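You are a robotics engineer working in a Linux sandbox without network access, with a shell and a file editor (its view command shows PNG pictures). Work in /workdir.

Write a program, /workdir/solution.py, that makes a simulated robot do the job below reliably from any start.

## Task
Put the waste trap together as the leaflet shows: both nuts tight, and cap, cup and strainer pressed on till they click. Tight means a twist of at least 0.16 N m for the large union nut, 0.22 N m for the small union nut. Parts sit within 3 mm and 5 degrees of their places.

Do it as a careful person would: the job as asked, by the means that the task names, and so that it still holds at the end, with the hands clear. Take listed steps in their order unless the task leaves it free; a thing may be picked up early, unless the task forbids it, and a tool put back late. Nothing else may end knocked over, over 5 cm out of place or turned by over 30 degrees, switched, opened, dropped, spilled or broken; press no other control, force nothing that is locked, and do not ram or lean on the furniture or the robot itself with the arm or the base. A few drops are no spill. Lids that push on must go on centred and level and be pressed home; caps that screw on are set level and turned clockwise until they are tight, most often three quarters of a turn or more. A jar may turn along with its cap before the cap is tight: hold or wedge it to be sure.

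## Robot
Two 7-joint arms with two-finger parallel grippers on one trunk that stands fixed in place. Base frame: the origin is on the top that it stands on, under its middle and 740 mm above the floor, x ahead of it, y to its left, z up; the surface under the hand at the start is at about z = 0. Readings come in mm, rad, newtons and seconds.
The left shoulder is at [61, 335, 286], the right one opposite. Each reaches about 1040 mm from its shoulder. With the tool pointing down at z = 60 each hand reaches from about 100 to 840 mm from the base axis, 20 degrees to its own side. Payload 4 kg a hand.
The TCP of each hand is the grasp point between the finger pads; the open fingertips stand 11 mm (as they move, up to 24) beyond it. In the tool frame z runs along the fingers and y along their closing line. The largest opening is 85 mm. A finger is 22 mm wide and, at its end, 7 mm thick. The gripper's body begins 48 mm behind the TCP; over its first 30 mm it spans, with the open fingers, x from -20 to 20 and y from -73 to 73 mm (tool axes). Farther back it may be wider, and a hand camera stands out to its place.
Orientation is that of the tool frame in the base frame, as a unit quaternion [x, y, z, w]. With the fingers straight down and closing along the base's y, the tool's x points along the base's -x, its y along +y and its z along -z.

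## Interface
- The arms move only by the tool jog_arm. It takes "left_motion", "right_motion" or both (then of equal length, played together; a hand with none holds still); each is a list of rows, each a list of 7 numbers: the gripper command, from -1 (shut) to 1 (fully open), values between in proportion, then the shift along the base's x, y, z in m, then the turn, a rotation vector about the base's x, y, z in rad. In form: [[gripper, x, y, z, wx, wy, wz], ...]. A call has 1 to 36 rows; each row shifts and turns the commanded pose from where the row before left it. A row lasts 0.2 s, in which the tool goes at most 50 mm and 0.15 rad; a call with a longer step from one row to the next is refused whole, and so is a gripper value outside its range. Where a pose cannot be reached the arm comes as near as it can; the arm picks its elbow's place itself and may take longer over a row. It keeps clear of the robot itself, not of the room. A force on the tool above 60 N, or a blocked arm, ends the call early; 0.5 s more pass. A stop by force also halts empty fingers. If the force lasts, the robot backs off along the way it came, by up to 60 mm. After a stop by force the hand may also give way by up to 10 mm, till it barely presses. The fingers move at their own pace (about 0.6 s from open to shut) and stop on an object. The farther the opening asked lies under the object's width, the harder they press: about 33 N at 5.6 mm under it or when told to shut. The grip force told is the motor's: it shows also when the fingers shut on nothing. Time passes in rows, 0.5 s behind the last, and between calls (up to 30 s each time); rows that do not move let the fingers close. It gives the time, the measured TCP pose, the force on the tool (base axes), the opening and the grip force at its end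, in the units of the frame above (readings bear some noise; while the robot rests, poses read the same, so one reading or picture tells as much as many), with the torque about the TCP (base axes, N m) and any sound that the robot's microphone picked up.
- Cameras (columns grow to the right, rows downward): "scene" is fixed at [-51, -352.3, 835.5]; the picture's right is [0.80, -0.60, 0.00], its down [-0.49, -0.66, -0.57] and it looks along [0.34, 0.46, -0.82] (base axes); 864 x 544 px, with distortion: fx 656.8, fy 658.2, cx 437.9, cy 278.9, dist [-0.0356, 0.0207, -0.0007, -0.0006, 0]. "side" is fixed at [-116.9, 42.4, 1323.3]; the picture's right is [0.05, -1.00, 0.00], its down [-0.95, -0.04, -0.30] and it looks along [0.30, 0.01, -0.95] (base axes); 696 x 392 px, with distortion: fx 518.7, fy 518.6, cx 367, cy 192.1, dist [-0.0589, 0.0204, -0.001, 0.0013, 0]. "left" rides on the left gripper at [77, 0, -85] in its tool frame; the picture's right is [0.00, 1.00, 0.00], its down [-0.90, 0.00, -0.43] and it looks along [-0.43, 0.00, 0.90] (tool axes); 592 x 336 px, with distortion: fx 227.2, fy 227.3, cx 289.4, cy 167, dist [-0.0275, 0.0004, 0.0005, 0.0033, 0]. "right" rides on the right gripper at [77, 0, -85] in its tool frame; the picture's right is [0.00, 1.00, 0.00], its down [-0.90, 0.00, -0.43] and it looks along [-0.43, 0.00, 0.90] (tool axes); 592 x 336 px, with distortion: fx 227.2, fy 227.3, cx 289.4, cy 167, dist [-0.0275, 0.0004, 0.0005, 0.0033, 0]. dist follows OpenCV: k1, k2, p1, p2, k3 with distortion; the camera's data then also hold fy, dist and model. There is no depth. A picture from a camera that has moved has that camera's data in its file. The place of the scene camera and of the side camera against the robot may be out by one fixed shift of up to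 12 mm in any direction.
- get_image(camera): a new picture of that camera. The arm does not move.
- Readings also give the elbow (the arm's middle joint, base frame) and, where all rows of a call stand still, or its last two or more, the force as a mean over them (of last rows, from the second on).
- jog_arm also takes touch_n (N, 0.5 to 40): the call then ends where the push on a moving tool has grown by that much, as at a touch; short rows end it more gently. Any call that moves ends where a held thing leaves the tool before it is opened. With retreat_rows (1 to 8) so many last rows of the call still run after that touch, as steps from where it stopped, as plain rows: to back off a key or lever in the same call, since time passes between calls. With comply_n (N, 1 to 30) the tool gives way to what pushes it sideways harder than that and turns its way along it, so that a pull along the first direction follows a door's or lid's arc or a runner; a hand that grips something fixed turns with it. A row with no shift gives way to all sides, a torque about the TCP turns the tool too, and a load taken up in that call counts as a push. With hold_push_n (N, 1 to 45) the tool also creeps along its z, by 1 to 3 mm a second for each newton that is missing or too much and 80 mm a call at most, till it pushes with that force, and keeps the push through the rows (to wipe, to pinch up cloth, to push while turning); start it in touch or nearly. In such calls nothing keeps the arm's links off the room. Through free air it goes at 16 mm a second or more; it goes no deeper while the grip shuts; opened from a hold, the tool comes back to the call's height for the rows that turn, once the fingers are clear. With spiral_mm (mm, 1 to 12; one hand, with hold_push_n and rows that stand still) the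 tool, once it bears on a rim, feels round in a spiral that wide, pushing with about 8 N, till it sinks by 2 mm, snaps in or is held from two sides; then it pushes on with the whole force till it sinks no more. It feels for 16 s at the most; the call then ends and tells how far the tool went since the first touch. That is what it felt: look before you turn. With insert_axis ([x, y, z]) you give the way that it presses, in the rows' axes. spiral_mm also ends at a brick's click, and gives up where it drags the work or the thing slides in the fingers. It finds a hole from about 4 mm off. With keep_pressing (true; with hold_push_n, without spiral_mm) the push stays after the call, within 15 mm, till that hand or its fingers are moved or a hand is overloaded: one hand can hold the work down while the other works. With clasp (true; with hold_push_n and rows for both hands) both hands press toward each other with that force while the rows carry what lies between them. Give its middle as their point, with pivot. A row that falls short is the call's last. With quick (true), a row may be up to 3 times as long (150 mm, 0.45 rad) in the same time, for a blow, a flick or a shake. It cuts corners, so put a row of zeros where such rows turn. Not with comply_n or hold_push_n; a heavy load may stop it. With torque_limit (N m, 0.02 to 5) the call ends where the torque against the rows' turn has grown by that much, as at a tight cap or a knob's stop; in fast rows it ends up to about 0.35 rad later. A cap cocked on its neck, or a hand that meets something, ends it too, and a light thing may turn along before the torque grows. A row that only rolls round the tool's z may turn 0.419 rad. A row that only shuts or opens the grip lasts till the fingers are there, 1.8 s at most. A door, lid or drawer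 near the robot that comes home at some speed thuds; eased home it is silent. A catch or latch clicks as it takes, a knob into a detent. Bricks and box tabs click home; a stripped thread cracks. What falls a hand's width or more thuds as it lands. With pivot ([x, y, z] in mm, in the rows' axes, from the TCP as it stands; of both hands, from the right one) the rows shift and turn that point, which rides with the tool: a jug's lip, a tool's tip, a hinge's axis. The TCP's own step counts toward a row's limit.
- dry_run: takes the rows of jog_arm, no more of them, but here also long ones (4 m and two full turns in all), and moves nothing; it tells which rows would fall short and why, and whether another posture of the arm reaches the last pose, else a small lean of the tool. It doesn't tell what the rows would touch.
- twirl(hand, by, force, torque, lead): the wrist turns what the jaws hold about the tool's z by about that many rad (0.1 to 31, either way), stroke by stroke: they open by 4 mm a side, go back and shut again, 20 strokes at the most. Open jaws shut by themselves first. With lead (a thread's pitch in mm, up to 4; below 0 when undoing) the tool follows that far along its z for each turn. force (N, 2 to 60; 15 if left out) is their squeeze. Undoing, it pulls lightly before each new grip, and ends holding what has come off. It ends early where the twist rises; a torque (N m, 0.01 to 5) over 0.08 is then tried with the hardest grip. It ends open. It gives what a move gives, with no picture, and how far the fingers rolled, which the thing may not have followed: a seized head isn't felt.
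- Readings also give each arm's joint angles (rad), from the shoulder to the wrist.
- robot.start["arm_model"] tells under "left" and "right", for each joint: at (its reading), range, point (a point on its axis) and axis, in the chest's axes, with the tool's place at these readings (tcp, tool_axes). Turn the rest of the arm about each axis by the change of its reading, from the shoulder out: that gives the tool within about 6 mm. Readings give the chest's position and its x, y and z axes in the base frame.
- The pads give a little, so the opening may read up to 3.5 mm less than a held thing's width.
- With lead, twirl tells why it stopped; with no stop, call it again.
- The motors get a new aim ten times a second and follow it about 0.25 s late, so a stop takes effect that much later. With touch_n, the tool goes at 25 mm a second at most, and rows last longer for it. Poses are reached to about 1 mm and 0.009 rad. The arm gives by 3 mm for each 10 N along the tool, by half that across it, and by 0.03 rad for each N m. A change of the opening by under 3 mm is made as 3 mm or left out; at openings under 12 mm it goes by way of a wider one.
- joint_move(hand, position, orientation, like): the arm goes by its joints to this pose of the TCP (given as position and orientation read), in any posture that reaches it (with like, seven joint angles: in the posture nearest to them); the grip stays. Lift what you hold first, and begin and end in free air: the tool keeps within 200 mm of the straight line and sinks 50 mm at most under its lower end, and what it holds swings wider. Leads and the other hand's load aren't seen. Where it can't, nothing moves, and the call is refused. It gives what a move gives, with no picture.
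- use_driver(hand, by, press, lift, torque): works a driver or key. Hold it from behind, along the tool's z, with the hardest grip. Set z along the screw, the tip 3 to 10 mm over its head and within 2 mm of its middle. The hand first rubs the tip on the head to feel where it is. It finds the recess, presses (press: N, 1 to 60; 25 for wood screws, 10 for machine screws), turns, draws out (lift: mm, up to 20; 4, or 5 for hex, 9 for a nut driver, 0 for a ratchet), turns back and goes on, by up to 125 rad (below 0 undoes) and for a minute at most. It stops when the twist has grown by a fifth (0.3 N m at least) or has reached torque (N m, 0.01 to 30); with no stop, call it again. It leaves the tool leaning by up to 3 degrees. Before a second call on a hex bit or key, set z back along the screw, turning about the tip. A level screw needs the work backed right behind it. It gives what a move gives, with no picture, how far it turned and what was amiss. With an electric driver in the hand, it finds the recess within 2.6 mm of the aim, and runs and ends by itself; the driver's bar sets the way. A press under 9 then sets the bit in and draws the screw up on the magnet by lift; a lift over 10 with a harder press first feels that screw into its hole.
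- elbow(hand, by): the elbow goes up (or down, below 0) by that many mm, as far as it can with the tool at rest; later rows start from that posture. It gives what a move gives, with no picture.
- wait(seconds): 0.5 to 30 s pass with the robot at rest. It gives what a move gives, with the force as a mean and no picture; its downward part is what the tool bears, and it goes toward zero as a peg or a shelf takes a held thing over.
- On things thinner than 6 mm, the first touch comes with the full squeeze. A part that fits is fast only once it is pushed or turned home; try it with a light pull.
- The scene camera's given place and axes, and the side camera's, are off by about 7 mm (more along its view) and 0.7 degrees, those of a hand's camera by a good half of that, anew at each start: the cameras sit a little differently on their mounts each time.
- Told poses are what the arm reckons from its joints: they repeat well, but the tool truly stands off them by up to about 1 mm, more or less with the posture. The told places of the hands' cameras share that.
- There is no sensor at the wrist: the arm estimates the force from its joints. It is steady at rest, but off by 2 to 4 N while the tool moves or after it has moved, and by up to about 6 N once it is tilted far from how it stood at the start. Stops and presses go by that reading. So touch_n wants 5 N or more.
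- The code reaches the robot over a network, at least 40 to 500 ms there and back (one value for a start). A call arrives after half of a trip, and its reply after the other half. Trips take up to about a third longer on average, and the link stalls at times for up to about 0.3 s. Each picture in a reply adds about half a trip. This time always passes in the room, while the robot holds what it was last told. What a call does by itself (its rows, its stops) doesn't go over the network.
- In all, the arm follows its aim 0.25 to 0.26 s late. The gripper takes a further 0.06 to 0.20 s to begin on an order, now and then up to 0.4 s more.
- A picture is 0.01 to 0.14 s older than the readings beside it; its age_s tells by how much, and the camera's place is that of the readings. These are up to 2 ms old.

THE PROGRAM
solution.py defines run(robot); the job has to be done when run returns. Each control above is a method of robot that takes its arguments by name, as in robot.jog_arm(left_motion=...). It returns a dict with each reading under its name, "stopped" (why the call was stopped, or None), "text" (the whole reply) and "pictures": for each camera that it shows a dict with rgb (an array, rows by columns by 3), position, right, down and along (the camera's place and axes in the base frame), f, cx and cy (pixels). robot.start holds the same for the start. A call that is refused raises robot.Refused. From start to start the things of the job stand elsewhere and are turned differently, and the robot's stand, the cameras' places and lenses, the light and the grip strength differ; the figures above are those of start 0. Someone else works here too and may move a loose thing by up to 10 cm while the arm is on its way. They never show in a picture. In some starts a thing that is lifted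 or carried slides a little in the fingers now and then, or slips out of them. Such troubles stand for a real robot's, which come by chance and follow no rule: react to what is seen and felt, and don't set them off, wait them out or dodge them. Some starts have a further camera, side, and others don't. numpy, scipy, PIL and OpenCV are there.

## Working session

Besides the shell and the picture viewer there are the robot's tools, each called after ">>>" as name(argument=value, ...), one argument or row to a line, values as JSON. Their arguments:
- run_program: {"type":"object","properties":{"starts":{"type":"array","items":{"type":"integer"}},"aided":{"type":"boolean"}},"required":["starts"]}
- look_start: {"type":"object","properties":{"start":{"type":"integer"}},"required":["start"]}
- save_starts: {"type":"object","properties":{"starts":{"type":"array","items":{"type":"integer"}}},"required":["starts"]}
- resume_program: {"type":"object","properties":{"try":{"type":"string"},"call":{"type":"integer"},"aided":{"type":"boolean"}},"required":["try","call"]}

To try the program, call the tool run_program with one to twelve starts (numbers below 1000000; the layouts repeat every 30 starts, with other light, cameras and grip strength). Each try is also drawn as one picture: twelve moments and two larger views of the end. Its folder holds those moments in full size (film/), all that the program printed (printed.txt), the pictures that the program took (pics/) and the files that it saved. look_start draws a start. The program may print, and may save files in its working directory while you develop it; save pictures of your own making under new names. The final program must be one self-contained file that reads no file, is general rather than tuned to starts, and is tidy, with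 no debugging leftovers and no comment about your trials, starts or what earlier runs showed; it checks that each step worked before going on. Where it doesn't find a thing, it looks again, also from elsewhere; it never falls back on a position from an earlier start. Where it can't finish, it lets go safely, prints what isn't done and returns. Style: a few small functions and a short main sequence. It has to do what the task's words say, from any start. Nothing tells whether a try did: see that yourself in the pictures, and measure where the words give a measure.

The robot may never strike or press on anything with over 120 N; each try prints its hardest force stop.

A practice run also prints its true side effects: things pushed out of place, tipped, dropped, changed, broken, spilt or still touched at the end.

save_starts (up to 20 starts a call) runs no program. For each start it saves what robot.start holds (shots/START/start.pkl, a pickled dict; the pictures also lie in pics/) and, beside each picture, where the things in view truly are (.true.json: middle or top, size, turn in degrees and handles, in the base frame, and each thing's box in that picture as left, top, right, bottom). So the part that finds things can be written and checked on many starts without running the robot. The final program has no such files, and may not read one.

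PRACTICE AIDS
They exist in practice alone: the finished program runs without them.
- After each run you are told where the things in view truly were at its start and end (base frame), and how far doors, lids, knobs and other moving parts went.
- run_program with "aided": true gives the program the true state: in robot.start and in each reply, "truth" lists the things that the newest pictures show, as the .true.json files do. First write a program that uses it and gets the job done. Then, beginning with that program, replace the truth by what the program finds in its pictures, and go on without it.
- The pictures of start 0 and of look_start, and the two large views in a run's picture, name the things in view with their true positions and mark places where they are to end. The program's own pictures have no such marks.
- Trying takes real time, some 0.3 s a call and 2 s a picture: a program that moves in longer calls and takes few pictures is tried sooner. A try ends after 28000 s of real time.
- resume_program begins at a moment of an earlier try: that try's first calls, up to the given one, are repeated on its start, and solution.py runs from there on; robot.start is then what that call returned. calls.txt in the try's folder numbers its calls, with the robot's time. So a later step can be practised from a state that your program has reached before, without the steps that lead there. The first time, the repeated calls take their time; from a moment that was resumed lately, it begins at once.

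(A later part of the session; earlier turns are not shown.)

>>> run_program(
  starts=[63,67,68,69,70,71,73,77,80,85,87,89],
  aided=true,
)

```text
start 63: the program ran to its end; ended at 1060 s after 424 calls; force stops 0; side effects: none; picture: runs/043_start63/film.png
truly, at the start (base frame, mm): bottle trap middle [224.0, 108.0, 59.0], turned -176.0 degrees; tail pipe middle [399.0, 145.0, 51.0], turned -123.0 degrees; hose tail middle [463.0, -56.0, 34.0], turned -178.0 degrees; large sealing ring middle [251.0, -75.0, 13.0], turned -38.0 degrees; small sealing ring middle [350.0, -141.0, 13.0], turned -33.0 degrees; sink gasket middle [255.0, 315.0, 19.0], turned -90.0 degrees; large union nut middle [215.0, 240.0, 22.0], turned -90.0 degrees; small union nut middle [159.0, -120.0, 20.0], turned 106.0 degrees; blanking cap middle [236.0, -136.0, 17.0], turned -124.0 degrees; waste cup middle [404.0, 320.0, 32.0], turned -113.0 degrees; sink strainer middle [393.0, -219.0, 19.0], turned 95.0 degrees; waste trap leaflet middle [565.0, 5.0, 133.0], turned -90.0 degrees; green work board middle [295.0, 80.0, 12.0], turned -90.0 degrees
truly, at the end (base frame, mm): bottle trap middle [220.0, 112.0, 59.0], turned 179.0 degrees; tail pipe middle [263.0, 112.0, 130.0], turned -114.0 degrees; hose tail middle [164.0, 114.0, 124.0], turned -23.0 degrees; large sealing ring middle [264.0, 112.0, 117.0], turned -24.0 degrees; small sealing ring middle [331.0, -124.0, 13.0], turned -34.0 degrees; sink gasket middle [262.0, 113.0, 202.0], turned -93.0 degrees; large union nut middle [264.0, 112.0, 112.0], turned -106.0 degrees; small union nut middle [155.0, -118.0, 19.0], turned 107.0 degrees; blanking cap middle [238.0, -134.0, 17.0], turned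 -124.0 degrees; waste cup middle [262.0, 112.0, 178.0], turned -78.0 degrees; sink strainer middle [316.0, -11.0, 26.0], turned 41.0 degrees; tea towel middle [499.0, 754.0, 19.0], its own corners [[497.0, 874.0, 1.0], [452.0, 782.0, 1.0], [536.0, 627.0, 1.0], [449.0, 702.0, 21.0]], 20% lying open
small sealing ring: it slipped out of the fingers
small sealing ring: it slipped out of the fingers
waste cup: it slipped out of the fingers
sink strainer: it slipped out of the fingers
sink strainer: the fingers did not close on it
sink strainer: the fingers did not close on it
not done: ['red', 'snut', 'cap', 'strainer']
sim 1060.0 real 2053 cpu 205 views 129

start 67: the program ran to its end; ended at 772 s after 259 calls; force stops 0; side effects: none; picture: runs/043_start67/film.png
truly, at the start (base frame, mm): bottle trap middle [346.0, 30.0, 61.0], turned -90.0 degrees; tail pipe middle [448.0, -30.0, 51.0], turned 28.0 degrees; hose tail middle [465.0, 60.0, 47.0], turned 79.0 degrees; large sealing ring middle [483.0, 317.0, 9.0], turned -97.0 degrees; small sealing ring middle [375.0, -124.0, 13.0], turned -18.0 degrees; sink gasket middle [305.0, 265.0, 19.0], turned -90.0 degrees; large union nut middle [211.0, 206.0, 21.0], turned -143.0 degrees; small union nut middle [482.0, -219.0, 20.0], turned 120.0 degrees; blanking cap middle [207.0, -100.0, 14.0], turned 137.0 degrees; waste cup middle [382.0, 294.0, 32.0], turned -15.0 degrees; sink strainer middle [286.0, -168.0, 27.0], turned -96.0 degrees; waste trap leaflet middle [617.0, 30.0, 133.0], turned -90.0 degrees; green work board middle [345.0, 30.0, 12.0], turned -90.0 degrees
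truly, at the end (base frame, mm): bottle trap middle [346.0, 29.0, 61.0], turned -90.0 degrees; tail pipe middle [345.0, 74.0, 131.0], turned 42.0 degrees; hose tail middle [345.0, -26.0, 127.0], turned 78.0 degrees; large sealing ring middle [386.0, 253.0, 13.0], turned 78.0 degrees; small sealing ring middle [345.0, -26.0, 117.0], turned 36.0 degrees; sink gasket middle [305.0, 264.0, 19.0], turned -90.0 degrees; large union nut middle [210.0, 205.0, 21.0], turned -143.0 degrees; small union nut middle [345.0, -26.0, 112.0], turned 143.0 degrees; blanking cap middle [345.0, -26.0, 160.0], turned -158.0 degrees; waste cup middle [382.0, 293.0, 32.0], turned -15.0 degrees; sink strainer middle [286.0, -169.0, 27.0], turned -96.0 degrees; tea towel middle [550.0, 704.0, 19.0], its own corners [[548.0, 824.0, 1.0], [502.0, 732.0, 1.0], [587.0, 577.0, 1.0], [499.0, 652.0, 21.0]], 20% lying open
large sealing ring: it slipped out of the fingers
large sealing ring: the fingers find no room round it
large sealing ring: the fingers find no room round it
large sealing ring: the fingers find no room round it
large sealing ring: the fingers find no room round it
large sealing ring: the fingers find no room round it
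not done: ['blue', 'lnut', 'cup', 'gasket', 'strainer']
sim 771.5 real 1634 cpu 234 views 89

start 68: the program ran to its end; ended at 1379 s after 400 calls; force stops 0; side effects: none; picture: runs/043_start68/film.png
truly, at the start (base frame, mm): bottle trap middle [300.0, 75.0, 61.0], turned 173.0 degrees; tail pipe middle [466.0, 251.0, 51.0], turned 131.0 degrees; hose tail middle [454.0, -22.0, 47.0], turned 46.0 degrees; large sealing ring middle [373.0, 243.0, 13.0], turned -88.0 degrees; small sealing ring middle [339.0, -52.0, 13.0], turned -146.0 degrees; sink gasket middle [303.0, 321.0, 19.0], turned -88.0 degrees; large union nut middle [265.0, 245.0, 22.0], turned -88.0 degrees; small union nut middle [367.0, -114.0, 22.0], turned 102.0 degrees; blanking cap middle [240.0, -127.0, 17.0], turned 37.0 degrees; waste cup middle [394.0, 410.0, 26.0], turned -57.0 degrees; sink strainer middle [412.0, -202.0, 24.0], turned 57.0 degrees; waste trap leaflet middle [611.0, 60.0, 133.0], turned -89.0 degrees; green work board middle [349.0, 88.0, 12.0], turned -88.0 degrees
truly, at the end (base frame, mm): bottle trap middle [305.0, 93.0, 61.0], turned 162.0 degrees; tail pipe middle [348.0, 79.0, 131.0], turned -37.0 degrees; hose tail middle [254.0, 111.0, 127.0], turned 66.0 degrees; large sealing ring middle [348.0, 79.0, 118.0], turned -136.0 degrees; small sealing ring middle [254.0, 111.0, 117.0], turned 48.0 degrees; sink gasket middle [348.0, 79.0, 203.0], turned -106.0 degrees; large union nut middle [348.0, 80.0, 113.0], turned -112.0 degrees; small union nut middle [253.0, 111.0, 112.0], turned 125.0 degrees; blanking cap middle [253.0, 111.0, 160.0], turned 54.0 degrees; waste cup middle [348.0, 80.0, 179.0], turned -139.0 degrees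; sink strainer middle [348.0, 80.0, 209.0], turned 134.0 degrees; tea towel middle [549.0, 754.0, 19.0], its own corners [[547.0, 874.0, 1.0], [502.0, 782.0, 1.0], [586.0, 627.0, 1.0], [499.0, 702.0, 21.0]], 20% lying open
large union nut: the trap does not show clearly
small union nut: it is no longer where it was seen
not done: []
sim 1379.1 real 2676 cpu 164 views 118

start 69: the program ran to its end; ended at 847 s after 311 calls; force stops 0; side effects: none; picture: runs/043_start69/film.png
truly, at the start (base frame, mm): bottle trap middle [271.0, 101.0, 61.0], turned 2.0 degrees; tail pipe middle [424.0, 251.0, 51.0], turned 20.0 degrees; hose tail middle [419.0, 112.0, 47.0], turned -177.0 degrees; large sealing ring middle [294.0, 216.0, 13.0], turned 164.0 degrees; small sealing ring middle [265.0, -46.0, 13.0], turned -84.0 degrees; sink gasket middle [255.0, 315.0, 19.0], turned -90.0 degrees; large union nut middle [180.0, 276.0, 22.0], turned -90.0 degrees; small union nut middle [324.0, -68.0, 22.0], turned -83.0 degrees; blanking cap middle [365.0, -165.0, 17.0], turned 13.0 degrees; waste cup middle [365.0, 392.0, 26.0], turned -178.0 degrees; sink strainer middle [295.0, -219.0, 23.0], turned -81.0 degrees; waste trap leaflet middle [565.0, 80.0, 133.0], turned -90.0 degrees; green work board middle [295.0, 80.0, 12.0], turned -90.0 degrees
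truly, at the end (base frame, mm): bottle trap middle [268.0, 100.0, 61.0], turned 2.0 degrees; tail pipe middle [223.0, 97.0, 131.0], turned 40.0 degrees; hose tail middle [323.0, 102.0, 127.0], turned -162.0 degrees; large sealing ring middle [223.0, 97.0, 118.0], turned 165.0 degrees; small sealing ring middle [263.0, -47.0, 13.0], turned -84.0 degrees; sink gasket middle [223.0, 97.0, 203.0], turned -88.0 degrees; large union nut middle [223.0, 97.0, 113.0], turned -89.0 degrees; small union nut middle [322.0, -69.0, 22.0], turned -83.0 degrees; blanking cap middle [363.0, -166.0, 17.0], turned 13.0 degrees; waste cup middle [223.0, 97.0, 179.0], turned -13.0 degrees; sink strainer middle [223.0, 97.0, 209.0], turned -65.0 degrees; tea towel middle [500.0, 754.0, 19.0], its own corners [[498.0, 874.0, 1.0], [452.0, 782.0, 1.0], [537.0, 627.0, 1.0], [449.0, 702.0, 21.0]], 20% lying open
small sealing ring: the fingers find no room round it
small sealing ring: the fingers find no room round it
small sealing ring: the fingers find no room round it
small sealing ring: the fingers find no room round it
small sealing ring: the fingers find no room round it
small sealing ring: the fingers find no room round it
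not done: ['red', 'snut', 'cap']
sim 847.0 real 1835 cpu 216 views 99

start 70: the program ran to its end; ended at 888 s after 351 calls; force stops 0; side effects: none; picture: runs/043_start70/film.png
truly, at the start (base frame, mm): bottle trap middle [331.0, -13.0, 61.0], turned -12.0 degrees; tail pipe middle [513.0, 6.0, 42.0], turned -108.0 degrees; hose tail middle [466.0, -164.0, 47.0], turned -145.0 degrees; large sealing ring middle [263.0, 125.0, 13.0], turned -168.0 degrees; small sealing ring middle [221.0, -142.0, 13.0], turned 147.0 degrees; sink gasket middle [305.0, 265.0, 19.0], turned -90.0 degrees; large union nut middle [342.0, 157.0, 22.0], turned 106.0 degrees; small union nut middle [332.0, -263.0, 18.0], turned -173.0 degrees; blanking cap middle [325.0, -183.0, 17.0], turned -99.0 degrees; waste cup middle [457.0, 275.0, 32.0], turned -35.0 degrees; sink strainer middle [485.0, -252.0, 23.0], turned -174.0 degrees; waste trap leaflet middle [615.0, 30.0, 133.0], turned -90.0 degrees; green work board middle [345.0, 30.0, 12.0], turned -90.0 degrees
truly, at the end (base frame, mm): bottle trap middle [332.0, -13.0, 61.0], turned -14.0 degrees; tail pipe middle [288.0, -3.0, 131.0], turned -160.0 degrees; hose tail middle [384.0, -27.0, 127.0], turned -128.0 degrees; large sealing ring middle [288.0, -2.0, 118.0], turned 178.0 degrees; small sealing ring middle [384.0, -27.0, 117.0], turned 161.0 degrees; sink gasket middle [288.0, -3.0, 203.0], turned -107.0 degrees; large union nut middle [288.0, -3.0, 113.0], turned 38.0 degrees; small union nut middle [385.0, -27.0, 112.0], turned -173.0 degrees; blanking cap middle [385.0, -27.0, 160.0], turned -85.0 degrees; waste cup middle [288.0, -3.0, 179.0], turned -79.0 degrees; sink strainer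 middle [288.0, -3.0, 209.0], turned -116.0 degrees; tea towel middle [549.0, 704.0, 19.0], its own corners [[548.0, 824.0, 1.0], [502.0, 732.0, 1.0], [586.0, 577.0, 1.0], [499.0, 652.0, 21.0]], 20% lying open
small union nut: it is no longer where it was seen
not done: []
sim 887.9 real 1923 cpu 130 views 98

start 71: the program ran to its end; ended at 838 s after 361 calls; force stops 0; side effects: none; picture: runs/043_start71/film.png
truly, at the start (base frame, mm): bottle trap middle [369.0, 38.0, 61.0], turned -78.0 degrees; tail pipe middle [507.0, 239.0, 40.0], turned -115.0 degrees; hose tail middle [507.0, -145.0, 31.0], turned -132.0 degrees; large sealing ring middle [340.0, 190.0, 13.0], turned -90.0 degrees; small sealing ring middle [245.0, -100.0, 13.0], turned 4.0 degrees; sink gasket middle [305.0, 265.0, 19.0], turned -90.0 degrees; large union nut middle [265.0, 190.0, 22.0], turned -90.0 degrees; small union nut middle [202.0, -166.0, 18.0], turned 79.0 degrees; blanking cap middle [335.0, -173.0, 17.0], turned 140.0 degrees; waste cup middle [389.0, 279.0, 32.0], turned 77.0 degrees; sink strainer middle [316.0, -264.0, 23.0], turned 102.0 degrees; green work board middle [345.0, 30.0, 12.0], turned -90.0 degrees; waste trap leaflet middle [615.0, 30.0, 133.0], turned -90.0 degrees
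truly, at the end (base frame, mm): bottle trap middle [367.0, 37.0, 61.0], turned -80.0 degrees; tail pipe middle [358.0, 81.0, 131.0], turned -100.0 degrees; hose tail middle [376.0, -17.0, 127.0], turned -118.0 degrees; large sealing ring middle [358.0, 82.0, 118.0], turned -147.0 degrees; small sealing ring middle [376.0, -17.0, 117.0], turned 41.0 degrees; sink gasket middle [358.0, 81.0, 203.0], turned -102.0 degrees; large union nut middle [358.0, 81.0, 113.0], turned -106.0 degrees; small union nut middle [376.0, -17.0, 112.0], turned 120.0 degrees; blanking cap middle [376.0, -17.0, 160.0], turned 154.0 degrees; waste cup middle [358.0, 81.0, 179.0], turned 47.0 degrees; sink strainer middle [358.0, 81.0, 209.0], turned -160.0 degrees; tea towel middle [549.0, 704.0, 19.0], its own corners [[548.0, 824.0, 1.0], [502.0, 732.0, 1.0], [586.0, 577.0, 1.0], [499.0, 652.0, 21.0]], 20% lying open
not done: []
sim 838.2 real 1798 cpu 128 views 98

start 73: the program ran to its end; ended at 894 s after 344 calls; force stops 0; side effects: none; picture: runs/043_start73/film.png
truly, at the start (base frame, mm): bottle trap middle [286.0, 114.0, 61.0], turned -15.0 degrees; tail pipe middle [505.0, 170.0, 39.0], turned 72.0 degrees; hose tail middle [389.0, -60.0, 47.0], turned 127.0 degrees; large sealing ring middle [373.0, 334.0, 13.0], turned 54.0 degrees; small sealing ring middle [290.0, -131.0, 13.0], turned -32.0 degrees; sink gasket middle [300.0, 319.0, 19.0], turned -90.0 degrees; large union nut middle [261.0, 244.0, 22.0], turned -90.0 degrees; small union nut middle [308.0, -219.0, 14.0], turned -67.0 degrees; blanking cap middle [244.0, -57.0, 17.0], turned -60.0 degrees; waste cup middle [496.0, 366.0, 26.0], turned -90.0 degrees; sink strainer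 middle [432.0, -158.0, 27.0], turned -123.0 degrees; waste trap leaflet middle [615.0, 80.0, 133.0], turned -90.0 degrees; green work board middle [342.0, 84.0, 12.0], turned -90.0 degrees
truly, at the end (base frame, mm): bottle trap middle [285.0, 113.0, 61.0], turned -16.0 degrees; tail pipe middle [242.0, 125.0, 131.0], turned 44.0 degrees; hose tail middle [338.0, 98.0, 127.0], turned 140.0 degrees; large sealing ring middle [243.0, 125.0, 117.0], turned 23.0 degrees; small sealing ring middle [337.0, 98.0, 118.0], turned 3.0 degrees; sink gasket middle [242.0, 125.0, 203.0], turned -92.0 degrees; large union nut middle [242.0, 125.0, 113.0], turned -89.0 degrees; small union nut middle [338.0, 97.0, 112.0], turned -47.0 degrees; blanking cap middle [338.0, 97.0, 160.0], turned -27.0 degrees; waste cup middle [242.0, 125.0, 179.0], turned 93.0 degrees; sink strainer middle [242.0, 125.0, 208.0], turned -95.0 degrees; tea towel middle [549.0, 754.0, 19.0], its own corners [[547.0, 874.0, 1.0], [502.0, 782.0, 1.0], [586.0, 627.0, 1.0], [499.0, 702.0, 21.0]], 20% lying open
sink strainer: it is no longer where it was seen
not done: []
sim 893.5 real 1874 cpu 130 views 99

start 77: the program ran to its end; ended at 965 s after 348 calls; force stops 0; side effects: none; picture: runs/043_start77/film.png
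truly, at the start (base frame, mm): bottle trap middle [341.0, -67.0, 61.0], turned -89.0 degrees; tail pipe middle [457.0, 113.0, 51.0], turned 177.0 degrees; hose tail middle [433.0, -256.0, 47.0], turned 53.0 degrees; large sealing ring middle [343.0, 101.0, 13.0], turned -113.0 degrees; small sealing ring middle [420.0, -370.0, 5.0], turned -81.0 degrees; sink gasket middle [298.0, 168.0, 19.0], turned -89.0 degrees; large union nut middle [201.0, 128.0, 20.0], turned 48.0 degrees; small union nut middle [294.0, -212.0, 22.0], turned -18.0 degrees; blanking cap middle [287.0, -367.0, 13.0], turned 9.0 degrees; waste cup middle [408.0, 206.0, 32.0], turned 23.0 degrees; sink strainer middle [357.0, -298.0, 27.0], turned -169.0 degrees; waste trap leaflet middle [615.0, -75.0, 133.0], turned -91.0 degrees; green work board middle [340.0, -67.0, 12.0], turned -89.0 degrees
truly, at the end (base frame, mm): bottle trap middle [342.0, -66.0, 61.0], turned -89.0 degrees; tail pipe middle [340.0, -22.0, 131.0], turned 177.0 degrees; hose tail middle [341.0, -121.0, 127.0], turned 115.0 degrees; large sealing ring middle [341.0, -22.0, 117.0], turned -117.0 degrees; small sealing ring middle [341.0, -121.0, 117.0], turned -89.0 degrees; sink gasket middle [298.0, 168.0, 19.0], turned -89.0 degrees; large union nut middle [340.0, -21.0, 112.0], turned -54.0 degrees; small union nut middle [341.0, -121.0, 112.0], turned -13.0 degrees; blanking cap middle [342.0, -123.0, 175.0], turned -139.0 degrees; waste cup middle [408.0, 206.0, 32.0], turned 23.0 degrees; sink strainer middle [357.0, -299.0, 27.0], turned -169.0 degrees; tea towel middle [550.0, 604.0, 19.0], its own corners [[548.0, 724.0, 1.0], [502.0, 632.0, 1.0], [586.0, 477.0, 1.0], [499.0, 552.0, 21.0]], 20% lying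 open
blanking cap: it does not go on
blanking cap: it does not go on
blanking cap: it does not go on
blanking cap: it does not go on
blanking cap: it does not go on
blanking cap: it does not go on
not done: ['cap', 'cup', 'gasket', 'strainer']
sim 965.0 real 2158 cpu 140 views 91

start 80: the program ran to its end; ended at 860 s after 327 calls; force stops 0; side effects: none; picture: runs/043_start80/film.png
truly, at the start (base frame, mm): bottle trap middle [344.0, 30.0, 61.0], turned -88.0 degrees; tail pipe middle [511.0, 155.0, 41.0], turned -101.0 degrees; hose tail middle [470.0, 54.0, 47.0], turned 115.0 degrees; large sealing ring middle [357.0, 173.0, 13.0], turned 89.0 degrees; small sealing ring middle [210.0, -98.0, 10.0], turned -34.0 degrees; sink gasket middle [297.0, 264.0, 19.0], turned -88.0 degrees; large union nut middle [259.0, 188.0, 22.0], turned -88.0 degrees; small union nut middle [301.0, -141.0, 22.0], turned 146.0 degrees; blanking cap middle [253.0, -6.0, 17.0], turned 16.0 degrees; waste cup middle [430.0, 258.0, 32.0], turned -37.0 degrees; sink strainer middle [304.0, -261.0, 25.0], turned 129.0 degrees; waste trap leaflet middle [615.0, 30.0, 133.0], turned -90.0 degrees; green work board middle [343.0, 30.0, 12.0], turned -88.0 degrees
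truly, at the end (base frame, mm): bottle trap middle [342.0, 30.0, 61.0], turned -92.0 degrees; tail pipe middle [343.0, 75.0, 131.0], turned -122.0 degrees; hose tail middle [338.0, -25.0, 127.0], turned 112.0 degrees; large sealing ring middle [342.0, 75.0, 118.0], turned 80.0 degrees; small sealing ring middle [339.0, -25.0, 117.0], turned 4.0 degrees; sink gasket middle [343.0, 75.0, 203.0], turned -102.0 degrees; large union nut middle [343.0, 75.0, 113.0], turned -107.0 degrees; small union nut middle [339.0, -25.0, 112.0], turned 152.0 degrees; blanking cap middle [339.0, -25.0, 160.0], turned -13.0 degrees; waste cup middle [343.0, 75.0, 179.0], turned -38.0 degrees; sink strainer middle [343.0, 75.0, 209.0], turned -99.0 degrees; tea towel middle [550.0, 704.0, 19.0], its own corners [[548.0, 824.0, 1.0], [502.0, 732.0, 1.0], [587.0, 577.0, 1.0], [499.0, 652.0, 21.0]], 20% lying open
not done: []
sim 859.9 real 1794 cpu 126 views 91

start 85: the program ran to its end; ended at 804 s after 317 calls; force stops 0; side effects: none; picture: runs/043_start85/film.png
truly, at the start (base frame, mm): bottle trap middle [312.0, -10.0, 61.0], turned -74.0 degrees; tail pipe middle [465.0, 195.0, 51.0], turned 17.0 degrees; hose tail middle [429.0, -3.0, 47.0], turned 64.0 degrees; large sealing ring middle [332.0, 143.0, 13.0], turned -90.0 degrees; small sealing ring middle [312.0, -233.0, 13.0], turned 17.0 degrees; sink gasket middle [297.0, 218.0, 19.0], turned -90.0 degrees; large union nut middle [257.0, 143.0, 22.0], turned -90.0 degrees; small union nut middle [231.0, -188.0, 22.0], turned -145.0 degrees; blanking cap middle [282.0, -313.0, 9.0], turned -169.0 degrees; waste cup middle [393.0, 298.0, 26.0], turned -116.0 degrees; sink strainer middle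 [398.0, -252.0, 27.0], turned -90.0 degrees; waste trap leaflet middle [611.0, -66.0, 133.0], turned -90.0 degrees; green work board middle [338.0, -17.0, 12.0], turned -90.0 degrees
truly, at the end (base frame, mm): bottle trap middle [310.0, -8.0, 61.0], turned -75.0 degrees; tail pipe middle [297.0, 36.0, 131.0], turned 37.0 degrees; hose tail middle [323.0, -60.0, 127.0], turned 62.0 degrees; large sealing ring middle [296.0, 36.0, 118.0], turned -122.0 degrees; small sealing ring middle [322.0, -57.0, 162.0], turned 33.0 degrees; sink gasket middle [297.0, 36.0, 203.0], turned -108.0 degrees; large union nut middle [297.0, 35.0, 113.0], turned -104.0 degrees; small union nut middle [230.0, -187.0, 22.0], turned -145.0 degrees; blanking cap middle [282.0, -313.0, 9.0], turned -169.0 degrees; waste cup middle [297.0, 35.0, 179.0], turned 48.0 degrees; sink strainer middle [297.0, 35.0, 209.0], turned -40.0 degrees; tea towel middle [549.0, 654.0, 19.0], its own corners [[548.0, 774.0, 1.0], [502.0, 682.0, 1.0], [586.0, 527.0, 1.0], [499.0, 602.0, 21.0]], 20% lying open
small sealing ring: the fingers find no room round it
small sealing ring: the fingers find no room round it
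small sealing ring: the fingers find no room round it
small sealing ring: the fingers find no room round it
small sealing ring: the fingers find no room round it
not done: ['red', 'snut', 'cap']
sim 803.7 real 1710 cpu 132 views 88

start 87: the program ran to its end; ended at 1113 s after 367 calls; force stops 0; side effects: none; picture: runs/043_start87/film.png
truly, at the start (base frame, mm): bottle trap middle [361.0, -11.0, 61.0], turned -170.0 degrees; tail pipe middle [405.0, 242.0, 51.0], turned -15.0 degrees; hose tail middle [466.0, -133.0, 47.0], turned 112.0 degrees; large sealing ring middle [335.0, 124.0, 13.0], turned -124.0 degrees; small sealing ring middle [267.0, 95.0, 13.0], turned -101.0 degrees; sink gasket middle [295.0, 264.0, 19.0], turned -89.0 degrees; large union nut middle [251.0, 163.0, 22.0], turned -18.0 degrees; small union nut middle [299.0, -226.0, 22.0], turned 94.0 degrees; blanking cap middle [197.0, -116.0, 13.0], turned -92.0 degrees; waste cup middle [474.0, 321.0, 28.0], turned -8.0 degrees; sink strainer middle [382.0, -214.0, 27.0], turned 21.0 degrees; waste trap leaflet middle [611.0, 19.0, 133.0], turned -91.0 degrees; green work board middle [340.0, 30.0, 12.0], turned -89.0 degrees
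truly, at the end (base frame, mm): bottle trap middle [359.0, -10.0, 61.0], turned -170.0 degrees; tail pipe middle [403.0, -1.0, 131.0], turned -30.0 degrees; hose tail middle [304.0, -18.0, 127.0], turned 141.0 degrees; large sealing ring middle [402.0, -1.0, 118.0], turned -142.0 degrees; small sealing ring middle [304.0, -17.0, 117.0], turned -150.0 degrees; sink gasket middle [403.0, -1.0, 203.0], turned -121.0 degrees; large union nut middle [403.0, -1.0, 113.0], turned -49.0 degrees; small union nut middle [304.0, -18.0, 112.0], turned 94.0 degrees; blanking cap middle [304.0, -18.0, 160.0], turned -119.0 degrees; waste cup middle [403.0, -1.0, 179.0], turned -71.0 degrees; sink strainer middle [403.0, -1.0, 209.0], turned 51.0 degrees; tea towel middle [549.0, 704.0, 19.0], its own corners [[548.0, 824.0, 1.0], [502.0, 732.0, 1.0], [586.0, 577.0, 1.0], [499.0, 652.0, 21.0]], 20% lying open
blanking cap: it is no longer where it was seen
not done: []
sim 1112.2 real 2075 cpu 144 views 106

start 89: the program ran to its end; ended at 825 s after 305 calls; force stops 0; side effects: none; picture: runs/043_start89/film.png
truly, at the start (base frame, mm): bottle trap middle [346.0, 30.0, 61.0], turned -90.0 degrees; tail pipe middle [507.0, -82.0, 40.0], turned -36.0 degrees; hose tail middle [456.0, 41.0, 47.0], turned 49.0 degrees; large sealing ring middle [340.0, 190.0, 13.0], turned -90.0 degrees; small sealing ring middle [250.0, -50.0, 13.0], turned -173.0 degrees; sink gasket middle [305.0, 265.0, 19.0], turned -90.0 degrees; large union nut middle [265.0, 190.0, 22.0], turned -90.0 degrees; small union nut middle [233.0, -176.0, 22.0], turned -47.0 degrees; blanking cap middle [252.0, 96.0, 17.0], turned 18.0 degrees; waste cup middle [423.0, 327.0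, 28.0], turned 69.0 degrees; sink strainer middle [380.0, -234.0, 27.0], turned 118.0 degrees; waste trap leaflet middle [615.0, 30.0, 133.0], turned -90.0 degrees; green work board middle [345.0, 30.0, 12.0], turned -90.0 degrees
truly, at the end (base frame, mm): bottle trap middle [345.0, 30.0, 61.0], turned -91.0 degrees; tail pipe middle [344.0, 76.0, 131.0], turned -28.0 degrees; hose tail middle [343.0, -24.0, 127.0], turned 48.0 degrees; large sealing ring middle [344.0, 76.0, 118.0], turned -98.0 degrees; small sealing ring middle [250.0, -50.0, 13.0], turned -173.0 degrees; sink gasket middle [345.0, 76.0, 203.0], turned -103.0 degrees; large union nut middle [345.0, 75.0, 113.0], turned -103.0 degrees; small union nut middle [233.0, -176.0, 22.0], turned -47.0 degrees; blanking cap middle [252.0, 97.0, 17.0], turned 18.0 degrees; waste cup middle [345.0, 75.0, 179.0], turned -7.0 degrees; sink strainer middle [345.0, 75.0, 209.0], turned 148.0 degrees; tea towel middle [549.0, 704.0, 19.0], its own corners [[548.0, 824.0, 1.0], [502.0, 732.0, 1.0], [586.0, 577.0, 1.0], [499.0, 652.0, 21.0]], 20% lying open
small sealing ring: the fingers find no room round it
small sealing ring: the fingers find no room round it
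small sealing ring: the fingers find no room round it
small sealing ring: the fingers find no room round it
small sealing ring: the fingers find no room round it
small sealing ring: the fingers find no room round it
not done: ['red', 'snut', 'cap']
sim 825.3 real 1740 cpu 256 views 99
```

```bash
cd /workdir; cat > sm <<'E'
#!/bin/bash
# sm RUN PART: condensed
./lgp $1 $2 2000 ${4:-150} | grep -E "plan_grasp G|! |view|plan_parking|offset|find_parts|> (press|screw|hook_on|lower|search|survey|inspect)|left the tool|heard|Traceback" | awk '/ view /{k=$4 $5 $6 $7; if(k==p) next; p=k; sub(/ T\[.*/,"")} {print}' | grep -vE "! (advance|pick_up|put_on)" | head -${3:-60}
E
chmod +x sm; ./sm 043_start63 red 50; ./sm 043_start63 strainer 50
```

```text
 247.0 < offset (308.13, -105.00, 0.00)
 247.0 < plan_grasp G(left [ 347. -126.3 37.2] slant 45 open 21 [-0.61 1. 1.52 -0.94 1.04 2.42])
 261.4 view 35 ([352.0, -139.0, 13.0], 0)
 265.9 < plan_grasp G(left [ 341. -152.8 37.2] slant 45 open 21 [-1.44 0.95 1.7 1.22 0.84 -2.45])
 278.3 < plan_parking ([ 320.3 -162.5 37.6], [ 0.7 0. 0.7 -0. -1. 0. 0.7 -0. -0.7])
 279.6 . l [ 320.7 -162.7 68.1] f [ 1.6 3.6 -0.4] w 0.0 34.8 ['row 3: the held thing left the tool; SYNC']
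 279.6 ! set_down it slipped out of the fingers
 281.7 > search [ 320.7 -162.7 68.1] [call 105]
 284.9 view 38 ([344.0, -142.0, 13.0], 0)
 313.5 < find_parts {red:<[ 343.7 -144.4 12.5] t0.0>, blue:<[251.3 -74.2 12.5] t0.0>, cap:<[ 236.2 -135.3 17. ] t0.0>, strainer:<[ 392.8 -221.5 19. ] 
 313.5 < offset (306.96, -105.00, 0.00)
 313.5 < plan_grasp G(left [ 341.7 -128.7 37.2] slant 45 open 21 [-0.62 1. 1.53 -0.94 1.04 2.42])
 340.8 < plan_grasp G(left [ 333.5 -156.7 37.2] slant 45 open 21 [-1.46 0.95 1.69 1.2 0.85 -2.45])
 351.4 < plan_parking ([ 320.3 -162.5 37.9], [ 0.7 0. 0.7 -0. -1. 0. 0.7 -0. -0.7])
 357.6 < offset (304.00, -105.00, 0.00)
 357.6 < plan_grasp G(left [ 320.5 -162.7 37.2] slant 45 open 21 [-1.49 0.96 1.65 1.15 0.89 -2.44])
 362.0 view 47 ([328.0, -150.0, 13.0], 0)
 366.4 < plan_grasp G(left [ 325.1 -135.7 37.2] slant 45 open 21 [-0.65 0.99 1.57 -0.98 1.01 2.44])
 377.6 < plan_parking ([ 328. -109.3 37.3], [-0.5 -0.7 -0.5 -0.5 0.7 -0.5 0.7 0. -0.7])
 384.4 < offset (283.25, -105.00, 0.00)
 384.4 < plan_grasp G(left [ 329.7 -109.2 37.2] slant 45 open 21 [-0.61 1. 1.52 -0.87 1.09 2.46])
 388.1 view 50 ([332.0, -125.0, 13.0], 0)
 392.7 < plan_grasp G(left [ 329.1 -111. 37.2] slant 45 open 21 [-0.6 0.97 1.61 -0.96 1.01 2.48])
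 404.2 < plan_parking ([ 328. -109.3 37.4], [-0.5 -0.7 -0.5 -0.5 0.7 -0.5 0.7 0. -0.7])
 405.8 . l [ 328.2 -109.3 67. ] f [ 1.9 2.1 -0.2] w 0.0 34.8 ['row 3: the held thing left the tool; SYNC']
 405.8 ! set_down it slipped out of the fingers
 415.5 > search [ 328.2 -109.3 67. ] [call 158]
 442.7 < find_parts {red:<[ 330.8 -126.7 12.5] t0.0>, blue:<[250.8 -74.2 12.5] t0.0>, cap:<[ 235.7 -135.9 17. ] t0.0>, strainer:<[ 392.3 -221.8 19. ] 
 442.7 < offset (285.48, -105.00, 0.00)
 442.7 < plan_grasp G(left [ 328.8 -111. 37.2] slant 45 open 21 [-0.6 0.97 1.61 -0.96 1.01 2.48])
 472.4 < plan_grasp G(left [ 328.9 -111.1 37.2] slant 45 open 21 [-0.6 0.97 1.61 -0.96 1.01 2.48])
 482.6 < plan_parking ([ 328. -109.3 37.8], [-0.5 -0.7 -0.5 -0.5 0.7 -0.5 0.7 0. -0.7])
 489.0 < offset (283.61, -105.00, 0.01)
 489.0 < plan_grasp G(left [ 326.6 -109.5 37.2] slant 45 open 21 [-0.6 0.95 1.69 -1.04 0.94 2.51])
 492.4 view 62 ([333.0, -124.0, 13.0], 0)
 496.9 < plan_grasp G(left [ 329.9 -109.7 37.2] slant 45 open 21 [-0.6 0.97 1.61 -0.96 1.01 2.48])
 508.5 < plan_parking ([ 328. -109.3 37. ], [-0.5 -0.7 -0.5 -0.5 0.7 -0.5 0.7 0. -0.7])
 878.4 < offset (359.67, -190.00, 0.00)
 878.4 < plan_grasp G(right [ 392.3 -221.8 44.7] slant 0 open 31 [ 0.33 0.56 2.16 -0. 0.41 -1.24])
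 884.7 view 102 ([393.0, -219.0, 19.0], 0)
 889.1 < plan_grasp G(right [ 392.5 -220.1 44.7] slant 0 open 31 [0.33 0.56 2.16 0. 0.42 0.86])
 903.2 . r [246.3 76.5 272.6] f [-0.6 -0.7 0.1] w 0.0 34.2 ['heard: thud', 'row 15: the held thing left the tool; SYNC']
 903.2 ! line_up it slipped out of the fingers
 905.4 > inspect strainer [call 349]
 907.3 view 105 ([316.0, -11.0, 26.0], 140)
 917.9 < offset (1.62, -4.06, 0.03)
 917.9 > press strainer [call 355]
 930.0 > inspect strainer [call 360]
 941.4 < offset (1.15, -4.90, 0.07)
 941.4 < plan_grasp G(right [263.6 111.9 233.8] slant 4 open 31 [ 1.11 0.46 1.5 0.06 1.14 -0.96])
 952.2 < plan_grasp G(right [262.7 110.8 232.5] slant 6 open 31 [ 1.11 0.43 1.56 0.07 1.06 -0.62])
 965.0 > inspect strainer [call 376]
 977.1 < offset (1.26, -5.20, 0.08)
 977.1 > press strainer [call 382]
 988.6 > inspect strainer [call 387]
 998.5 < offset (1.80, -3.40, 0.01)
 998.5 < plan_grasp G(right [262.5 114.5 231.3] slant 1 open 31 [ 1.15 0.49 1.46 -0.01 1.19 1.59])
1006.7 < plan_grasp G(right [261.9 111.3 232.9] slant 5 open 31 [ 1.13 0.43 1.56 0.03 1.07 -0.33])
1020.0 > inspect strainer [call 405]
1032.0 < offset (1.41, -5.72, 0.09)
1032.0 > press strainer [call 411]
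1041.2 > inspect strainer [call 416]
```

```bash
cd /workdir; ./sm 043_start67 blue 16; echo; ./sm 043_start77 cap 30; echo; ./lgp 043_start85 red 62 140 | sed -n '16,62p'
```

```text
 294.0 < offset (278.86, -108.63, 0.20)
 294.0 < plan_grasp G(left [498.1 308.3 32.6] slant 11 open 24 [ 0.04 0.77 1.73 -0.2 0.79 -0.63])
 299.4 view 41 ([483.0, 316.0, 9.0], 13)
 304.2 < plan_grasp G(left [496. 305.1 33.7] slant 10 open 24 [ 0.01 0.76 1.73 -0.16 0.79 -0.55])
 314.0 . l [496.7 305.5 55.1] f [ 0. 0.2 -0.4] w 0.0 26.6 ['row 3: the held thing left the tool; SYNC']
 316.3 > search [496.7 305.5 55.1] [call 134]
 318.5 view 44 ([386.0, 253.0, 13.0], 0)
 346.3 < find_parts {cup:<[381.3 292.3 32. ] t0.0>, blue:<[385.3 251.9 12.5] t0.0>}
 346.3 < offset (182.52, -105.00, 0.00)
 346.3 ! plan_grasp the fingers find no room round it
 377.3 > search [385.3 251.9 12.5] [call 148]
 406.2 < find_parts {blue:<[385.7 252. 12.5] t0.0>, gasket:<[304.3 263.2 18.5] t0.0>, cup:<[381. 291.2 32. ] t0.0>}
 406.2 < offset (183.59, -105.00, 0.00)
 406.2 ! plan_grasp the fingers find no room round it
 438.5 > search [385.7 252. 12.5] [call 162]
 465.1 < find_parts {blue:<[385.8 251.8 12.5] t0.0>, gasket:<[304.5 263.1 18.5] t0.0>, cup:<[381.7 292.2 32. ] t0.0>}

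 623.6 < offset (251.37, -147.71, 1.57)
 623.6 < plan_grasp G(right [ 283.6 -349.9 27.1] slant 45 open 42 [ 0.82 0.87 2.42 -1.05 0.7 0.18])
 634.5 view 65 ([287.0, -367.0, 13.0], 90)
 638.9 < plan_grasp G(right [ 283.6 -351.4 26. ] slant 45 open 42 [ 0.82 0.88 2.43 -1.07 0.7 0.2 ])
 656.4 view 68 ([365.0, -164.0, 204.0], 180)
 658.1 > lower cap [call 238]
 678.5 ! lower it does not go on
 679.5 < plan_parking ([ 354.5 -240. 34.2], [-0. -1. -0. -0.7 -0. 0.7 -0.7 0. -0.7])
 695.3 < offset (104.83, -139.00, 1.57)
 695.3 < plan_grasp G(right [ 354.9 -240.9 33.9] slant 45 open 42 [-0.4 0.84 2.28 1.16 0.79 0.03])
 702.2 view 69 ([355.0, -224.0, 21.0], 90)
 704.8 < plan_grasp G(right [ 354.5 -239.6 33.8] slant 45 open 42 [-0.4 0.84 2.29 1.17 0.79 0.02])
 725.9 view 72 ([366.0, -165.0, 203.0], 179)
 728.3 > lower cap [call 259]
 748.6 ! lower it does not go on
 749.6 < plan_parking ([341.1 77.6 33. ], [ 0.7 -0.3 0.7 -0.2 -1. -0.2 0.7 0. -0.7])
 762.6 < offset (196.79, -143.00, 0.00)
 762.6 < plan_grasp G(right [355. 75. 38.2] slant 0 open 42 [ 0.95 0.78 1.64 0. 0.72 -0.29])
 766.9 view 73 ([354.0, 75.0, 17.0], 180)
 771.1 < plan_grasp G(right [354. 75.8 38.2] slant 0 open 42 [ 0.95 0.79 1.63 0. 0.72 -0.36])
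 783.3 view 76 ([339.0, -122.0, 204.0], 180)
 784.6 > lower cap [call 279]
 805.1 ! lower it does not go on
 806.2 < plan_parking ([ 357.5 -223.3 39. ], [ 0.7 0.7 0. 0.7 -0.7 0. 0. 0. -1. ])
 813.4 < offset (104.61, -143.00, 0.01)
 813.4 < plan_grasp G(right [ 355. -224.9 38.2] slant 0 open 42 [ 0.36 0.54 2.28 -0.02 0.32 -0.44])
 816.6 view 77 ([356.0, -225.0, 17.0], 180)
 820.8 < plan_grasp G(right [ 355.9 -224.9 38.2] slant 0 open 42 [0.36 0.54 2.28 0. 0.32 1.4 ])
 832.1 view 80 ([341.0, -121.0, 205.0], 180)
 833.8 view 81 ([342.0, -124.0, 205.0], 174)

 242.4 refine v[34, 35] solids 1 <[ 313.4 -232.1 12.9] t1.3> d[-0.2 -0.1 0.1] rot[-1.4 2.9 0.1] q 0.77 
 242.4 < agreement 0.75
 242.4 < plan_grasp G(left [ 311.4 -216.4 37.2] slant 45 open 21 [-0.77 1.05 1.39 -0.99 1.01 2.27])
 248.7 . l [ 339.5 -188.4 76.1] f [-0.9 -2. 0.1] w 20.9 0.1 
 248.7 view 36 ([312.0, -233.0, 13.0], 0) T[299.6, 33. , 0. ] -74.0
 248.7 > confirm red [call 95]
 248.7 refine v[34, 35, 36] solids 1 <[ 313.4 -231.8 12.3] t2.8> d[ 0.1 0.3 -0.2] rot[ 2.8 -0.1 0. ] q 0.71 
 248.7 < agreement 0.83
 252.1 . l [ 311.9 -217. 37.6] f [ 1.6 -0.3 0.3] w 20.9 0.1 
 253.2 . l [ 311.8 -217. 38. ] f [ 1.2 -0.7 -0.1] w 4.0 21.6 
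 254.4 . l [ 311.3 -216. 62.9] f [ 1.4 -2. -1.1] w 4.0 22.2 
 254.4 > put_on red [call 98]
 254.4 > line_up red [-0.4 -0.9 -0.4 -0.6 0.5 -0.6 0.7 0. -0.7] [call 98]
 257.6 . l [309. -11.2 225.7] f [ 2.8 -2.4 -0.5] w 4.0 22.4 
 257.6 view 37 ([316.0, -25.0, 200.0], 1) T[299.6, 33. , 0. ] -74.0
 257.6 refine v[37] solids 1 <[315.9 -25.1 199.2] t2.9> d[ 1.1 0.8 -1. ] rot[-2. 1.8 -0.5] q 0.49 
 257.6 refine v[37] solids 1 <[317. -24. 198.4] t0.7> d[ 2.2 1.9 -1.7] rot[-0.7 -0.1 0.4] q 0.54 
 257.6 > track_trap [call 100]
 257.6 refine v[37] solids 9 <[301.7 35.7 0. ] t0.0> d[1.4 1.8 0. ] rot[ 0. 0. -0.] q 0.62 
 259.2 . l [320.8 -48.5 225.7] f [-0.3 -2.2 1.2] w 4.0 22.4 
 260.1 . l [320.7 -47.7 227.2] f [ 0.8 -1.9 0.5] w 4.0 21.5 
 260.1 > hook_on red [call 102]
 263.1 . l [314. -61.2 208.2] f [ 0.4 -0.9 -0.3] w 4.0 22.3 
 264.8 . l [314.4 -59.9 198. ] f [ 1. -1.6 2. ] w 4.0 21.9 
 265.9 . l [315.6 -56.6 198.5] f [ 0.1 -0.2 1. ] w 4.0 22.1 
 267.5 . l [321. -48.5 195.2] f [ 0.6 -1.9 -0.1] w 4.0 22.2 
 268.8 . l [321.3 -47.7 190.7] f [ 0.5 -1.3 2.7] w 4.0 22.0 
 270.4 . l [320.8 -47.4 191.1] f [-0.3 -0.8 4.6] w 14.1 0.1 
 271.4 . l [331.8 -29.5 212.2] f [ 0.2 -3.3 -1.1] w 14.1 0.1 
 271.4 < put_on True
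 271.4 > press red [call 109]
 274.4 . l [328.7 -60.7 214.6] f [-0.1 -1.5 -0.3] w 14.1 0.0 
 276.3 . l [329.4 -61. 189.9] f [0.6 0.2 3.1] w 14.1 0.2 
 279.0 . l [329.7 -61.9 189.5] f [0.1 1.4 9.8] w 14.3 0.5 
 280.1 . l [328.6 -58.8 211.6] f [ 1.7 -0.6 -1.6] w 12.3 0.0 
 281.1 . l [328.7 -61.1 215.5] f [ 1.1 -0.9 -1. ] w 12.3 0.0 
 282.4 . l [329.9 -60. 214.8] f [-0.1 -0.3 0.5] w 24.4 0.0 
 285.9 . l [329.8 -60.2 145.8] f [ 0.3 -1.2 2.1] w 24.4 0.0 
 288.5 . l [329.9 -60.6 139.6] f [-0.7 1.5 10. ] w 29.7 20.3 
 290.2 . l [328.8 -60.1 210.5] f [ 0.1 0. -1.1] w 24.0 0.0 ['row 4: the held thing left the tool; SYNC']
 290.2 < press True
 290.2 > inspect red [call 118]
 292.4 . l [381.6 -29.9 177.7] f [ 0. -0.8 0.7] w 85.1 0.2 
 292.4 view 38 ([326.0, -60.0, 162.0], 44) T[299.6, 33. , 0. ] -74.0
 297.4 . l [359.3 -78.4 177.2] f [1.1 0.3 0.7] w 85.1 0.2 
 297.4 view 39 ([326.0, -60.0, 162.0], 44) T[299.6, 33. , 0. ] -74.0
 301.4 . l [329. -61. 177.8] f [-0.3 -2.9 2. ] w 85.1 0.1 
```

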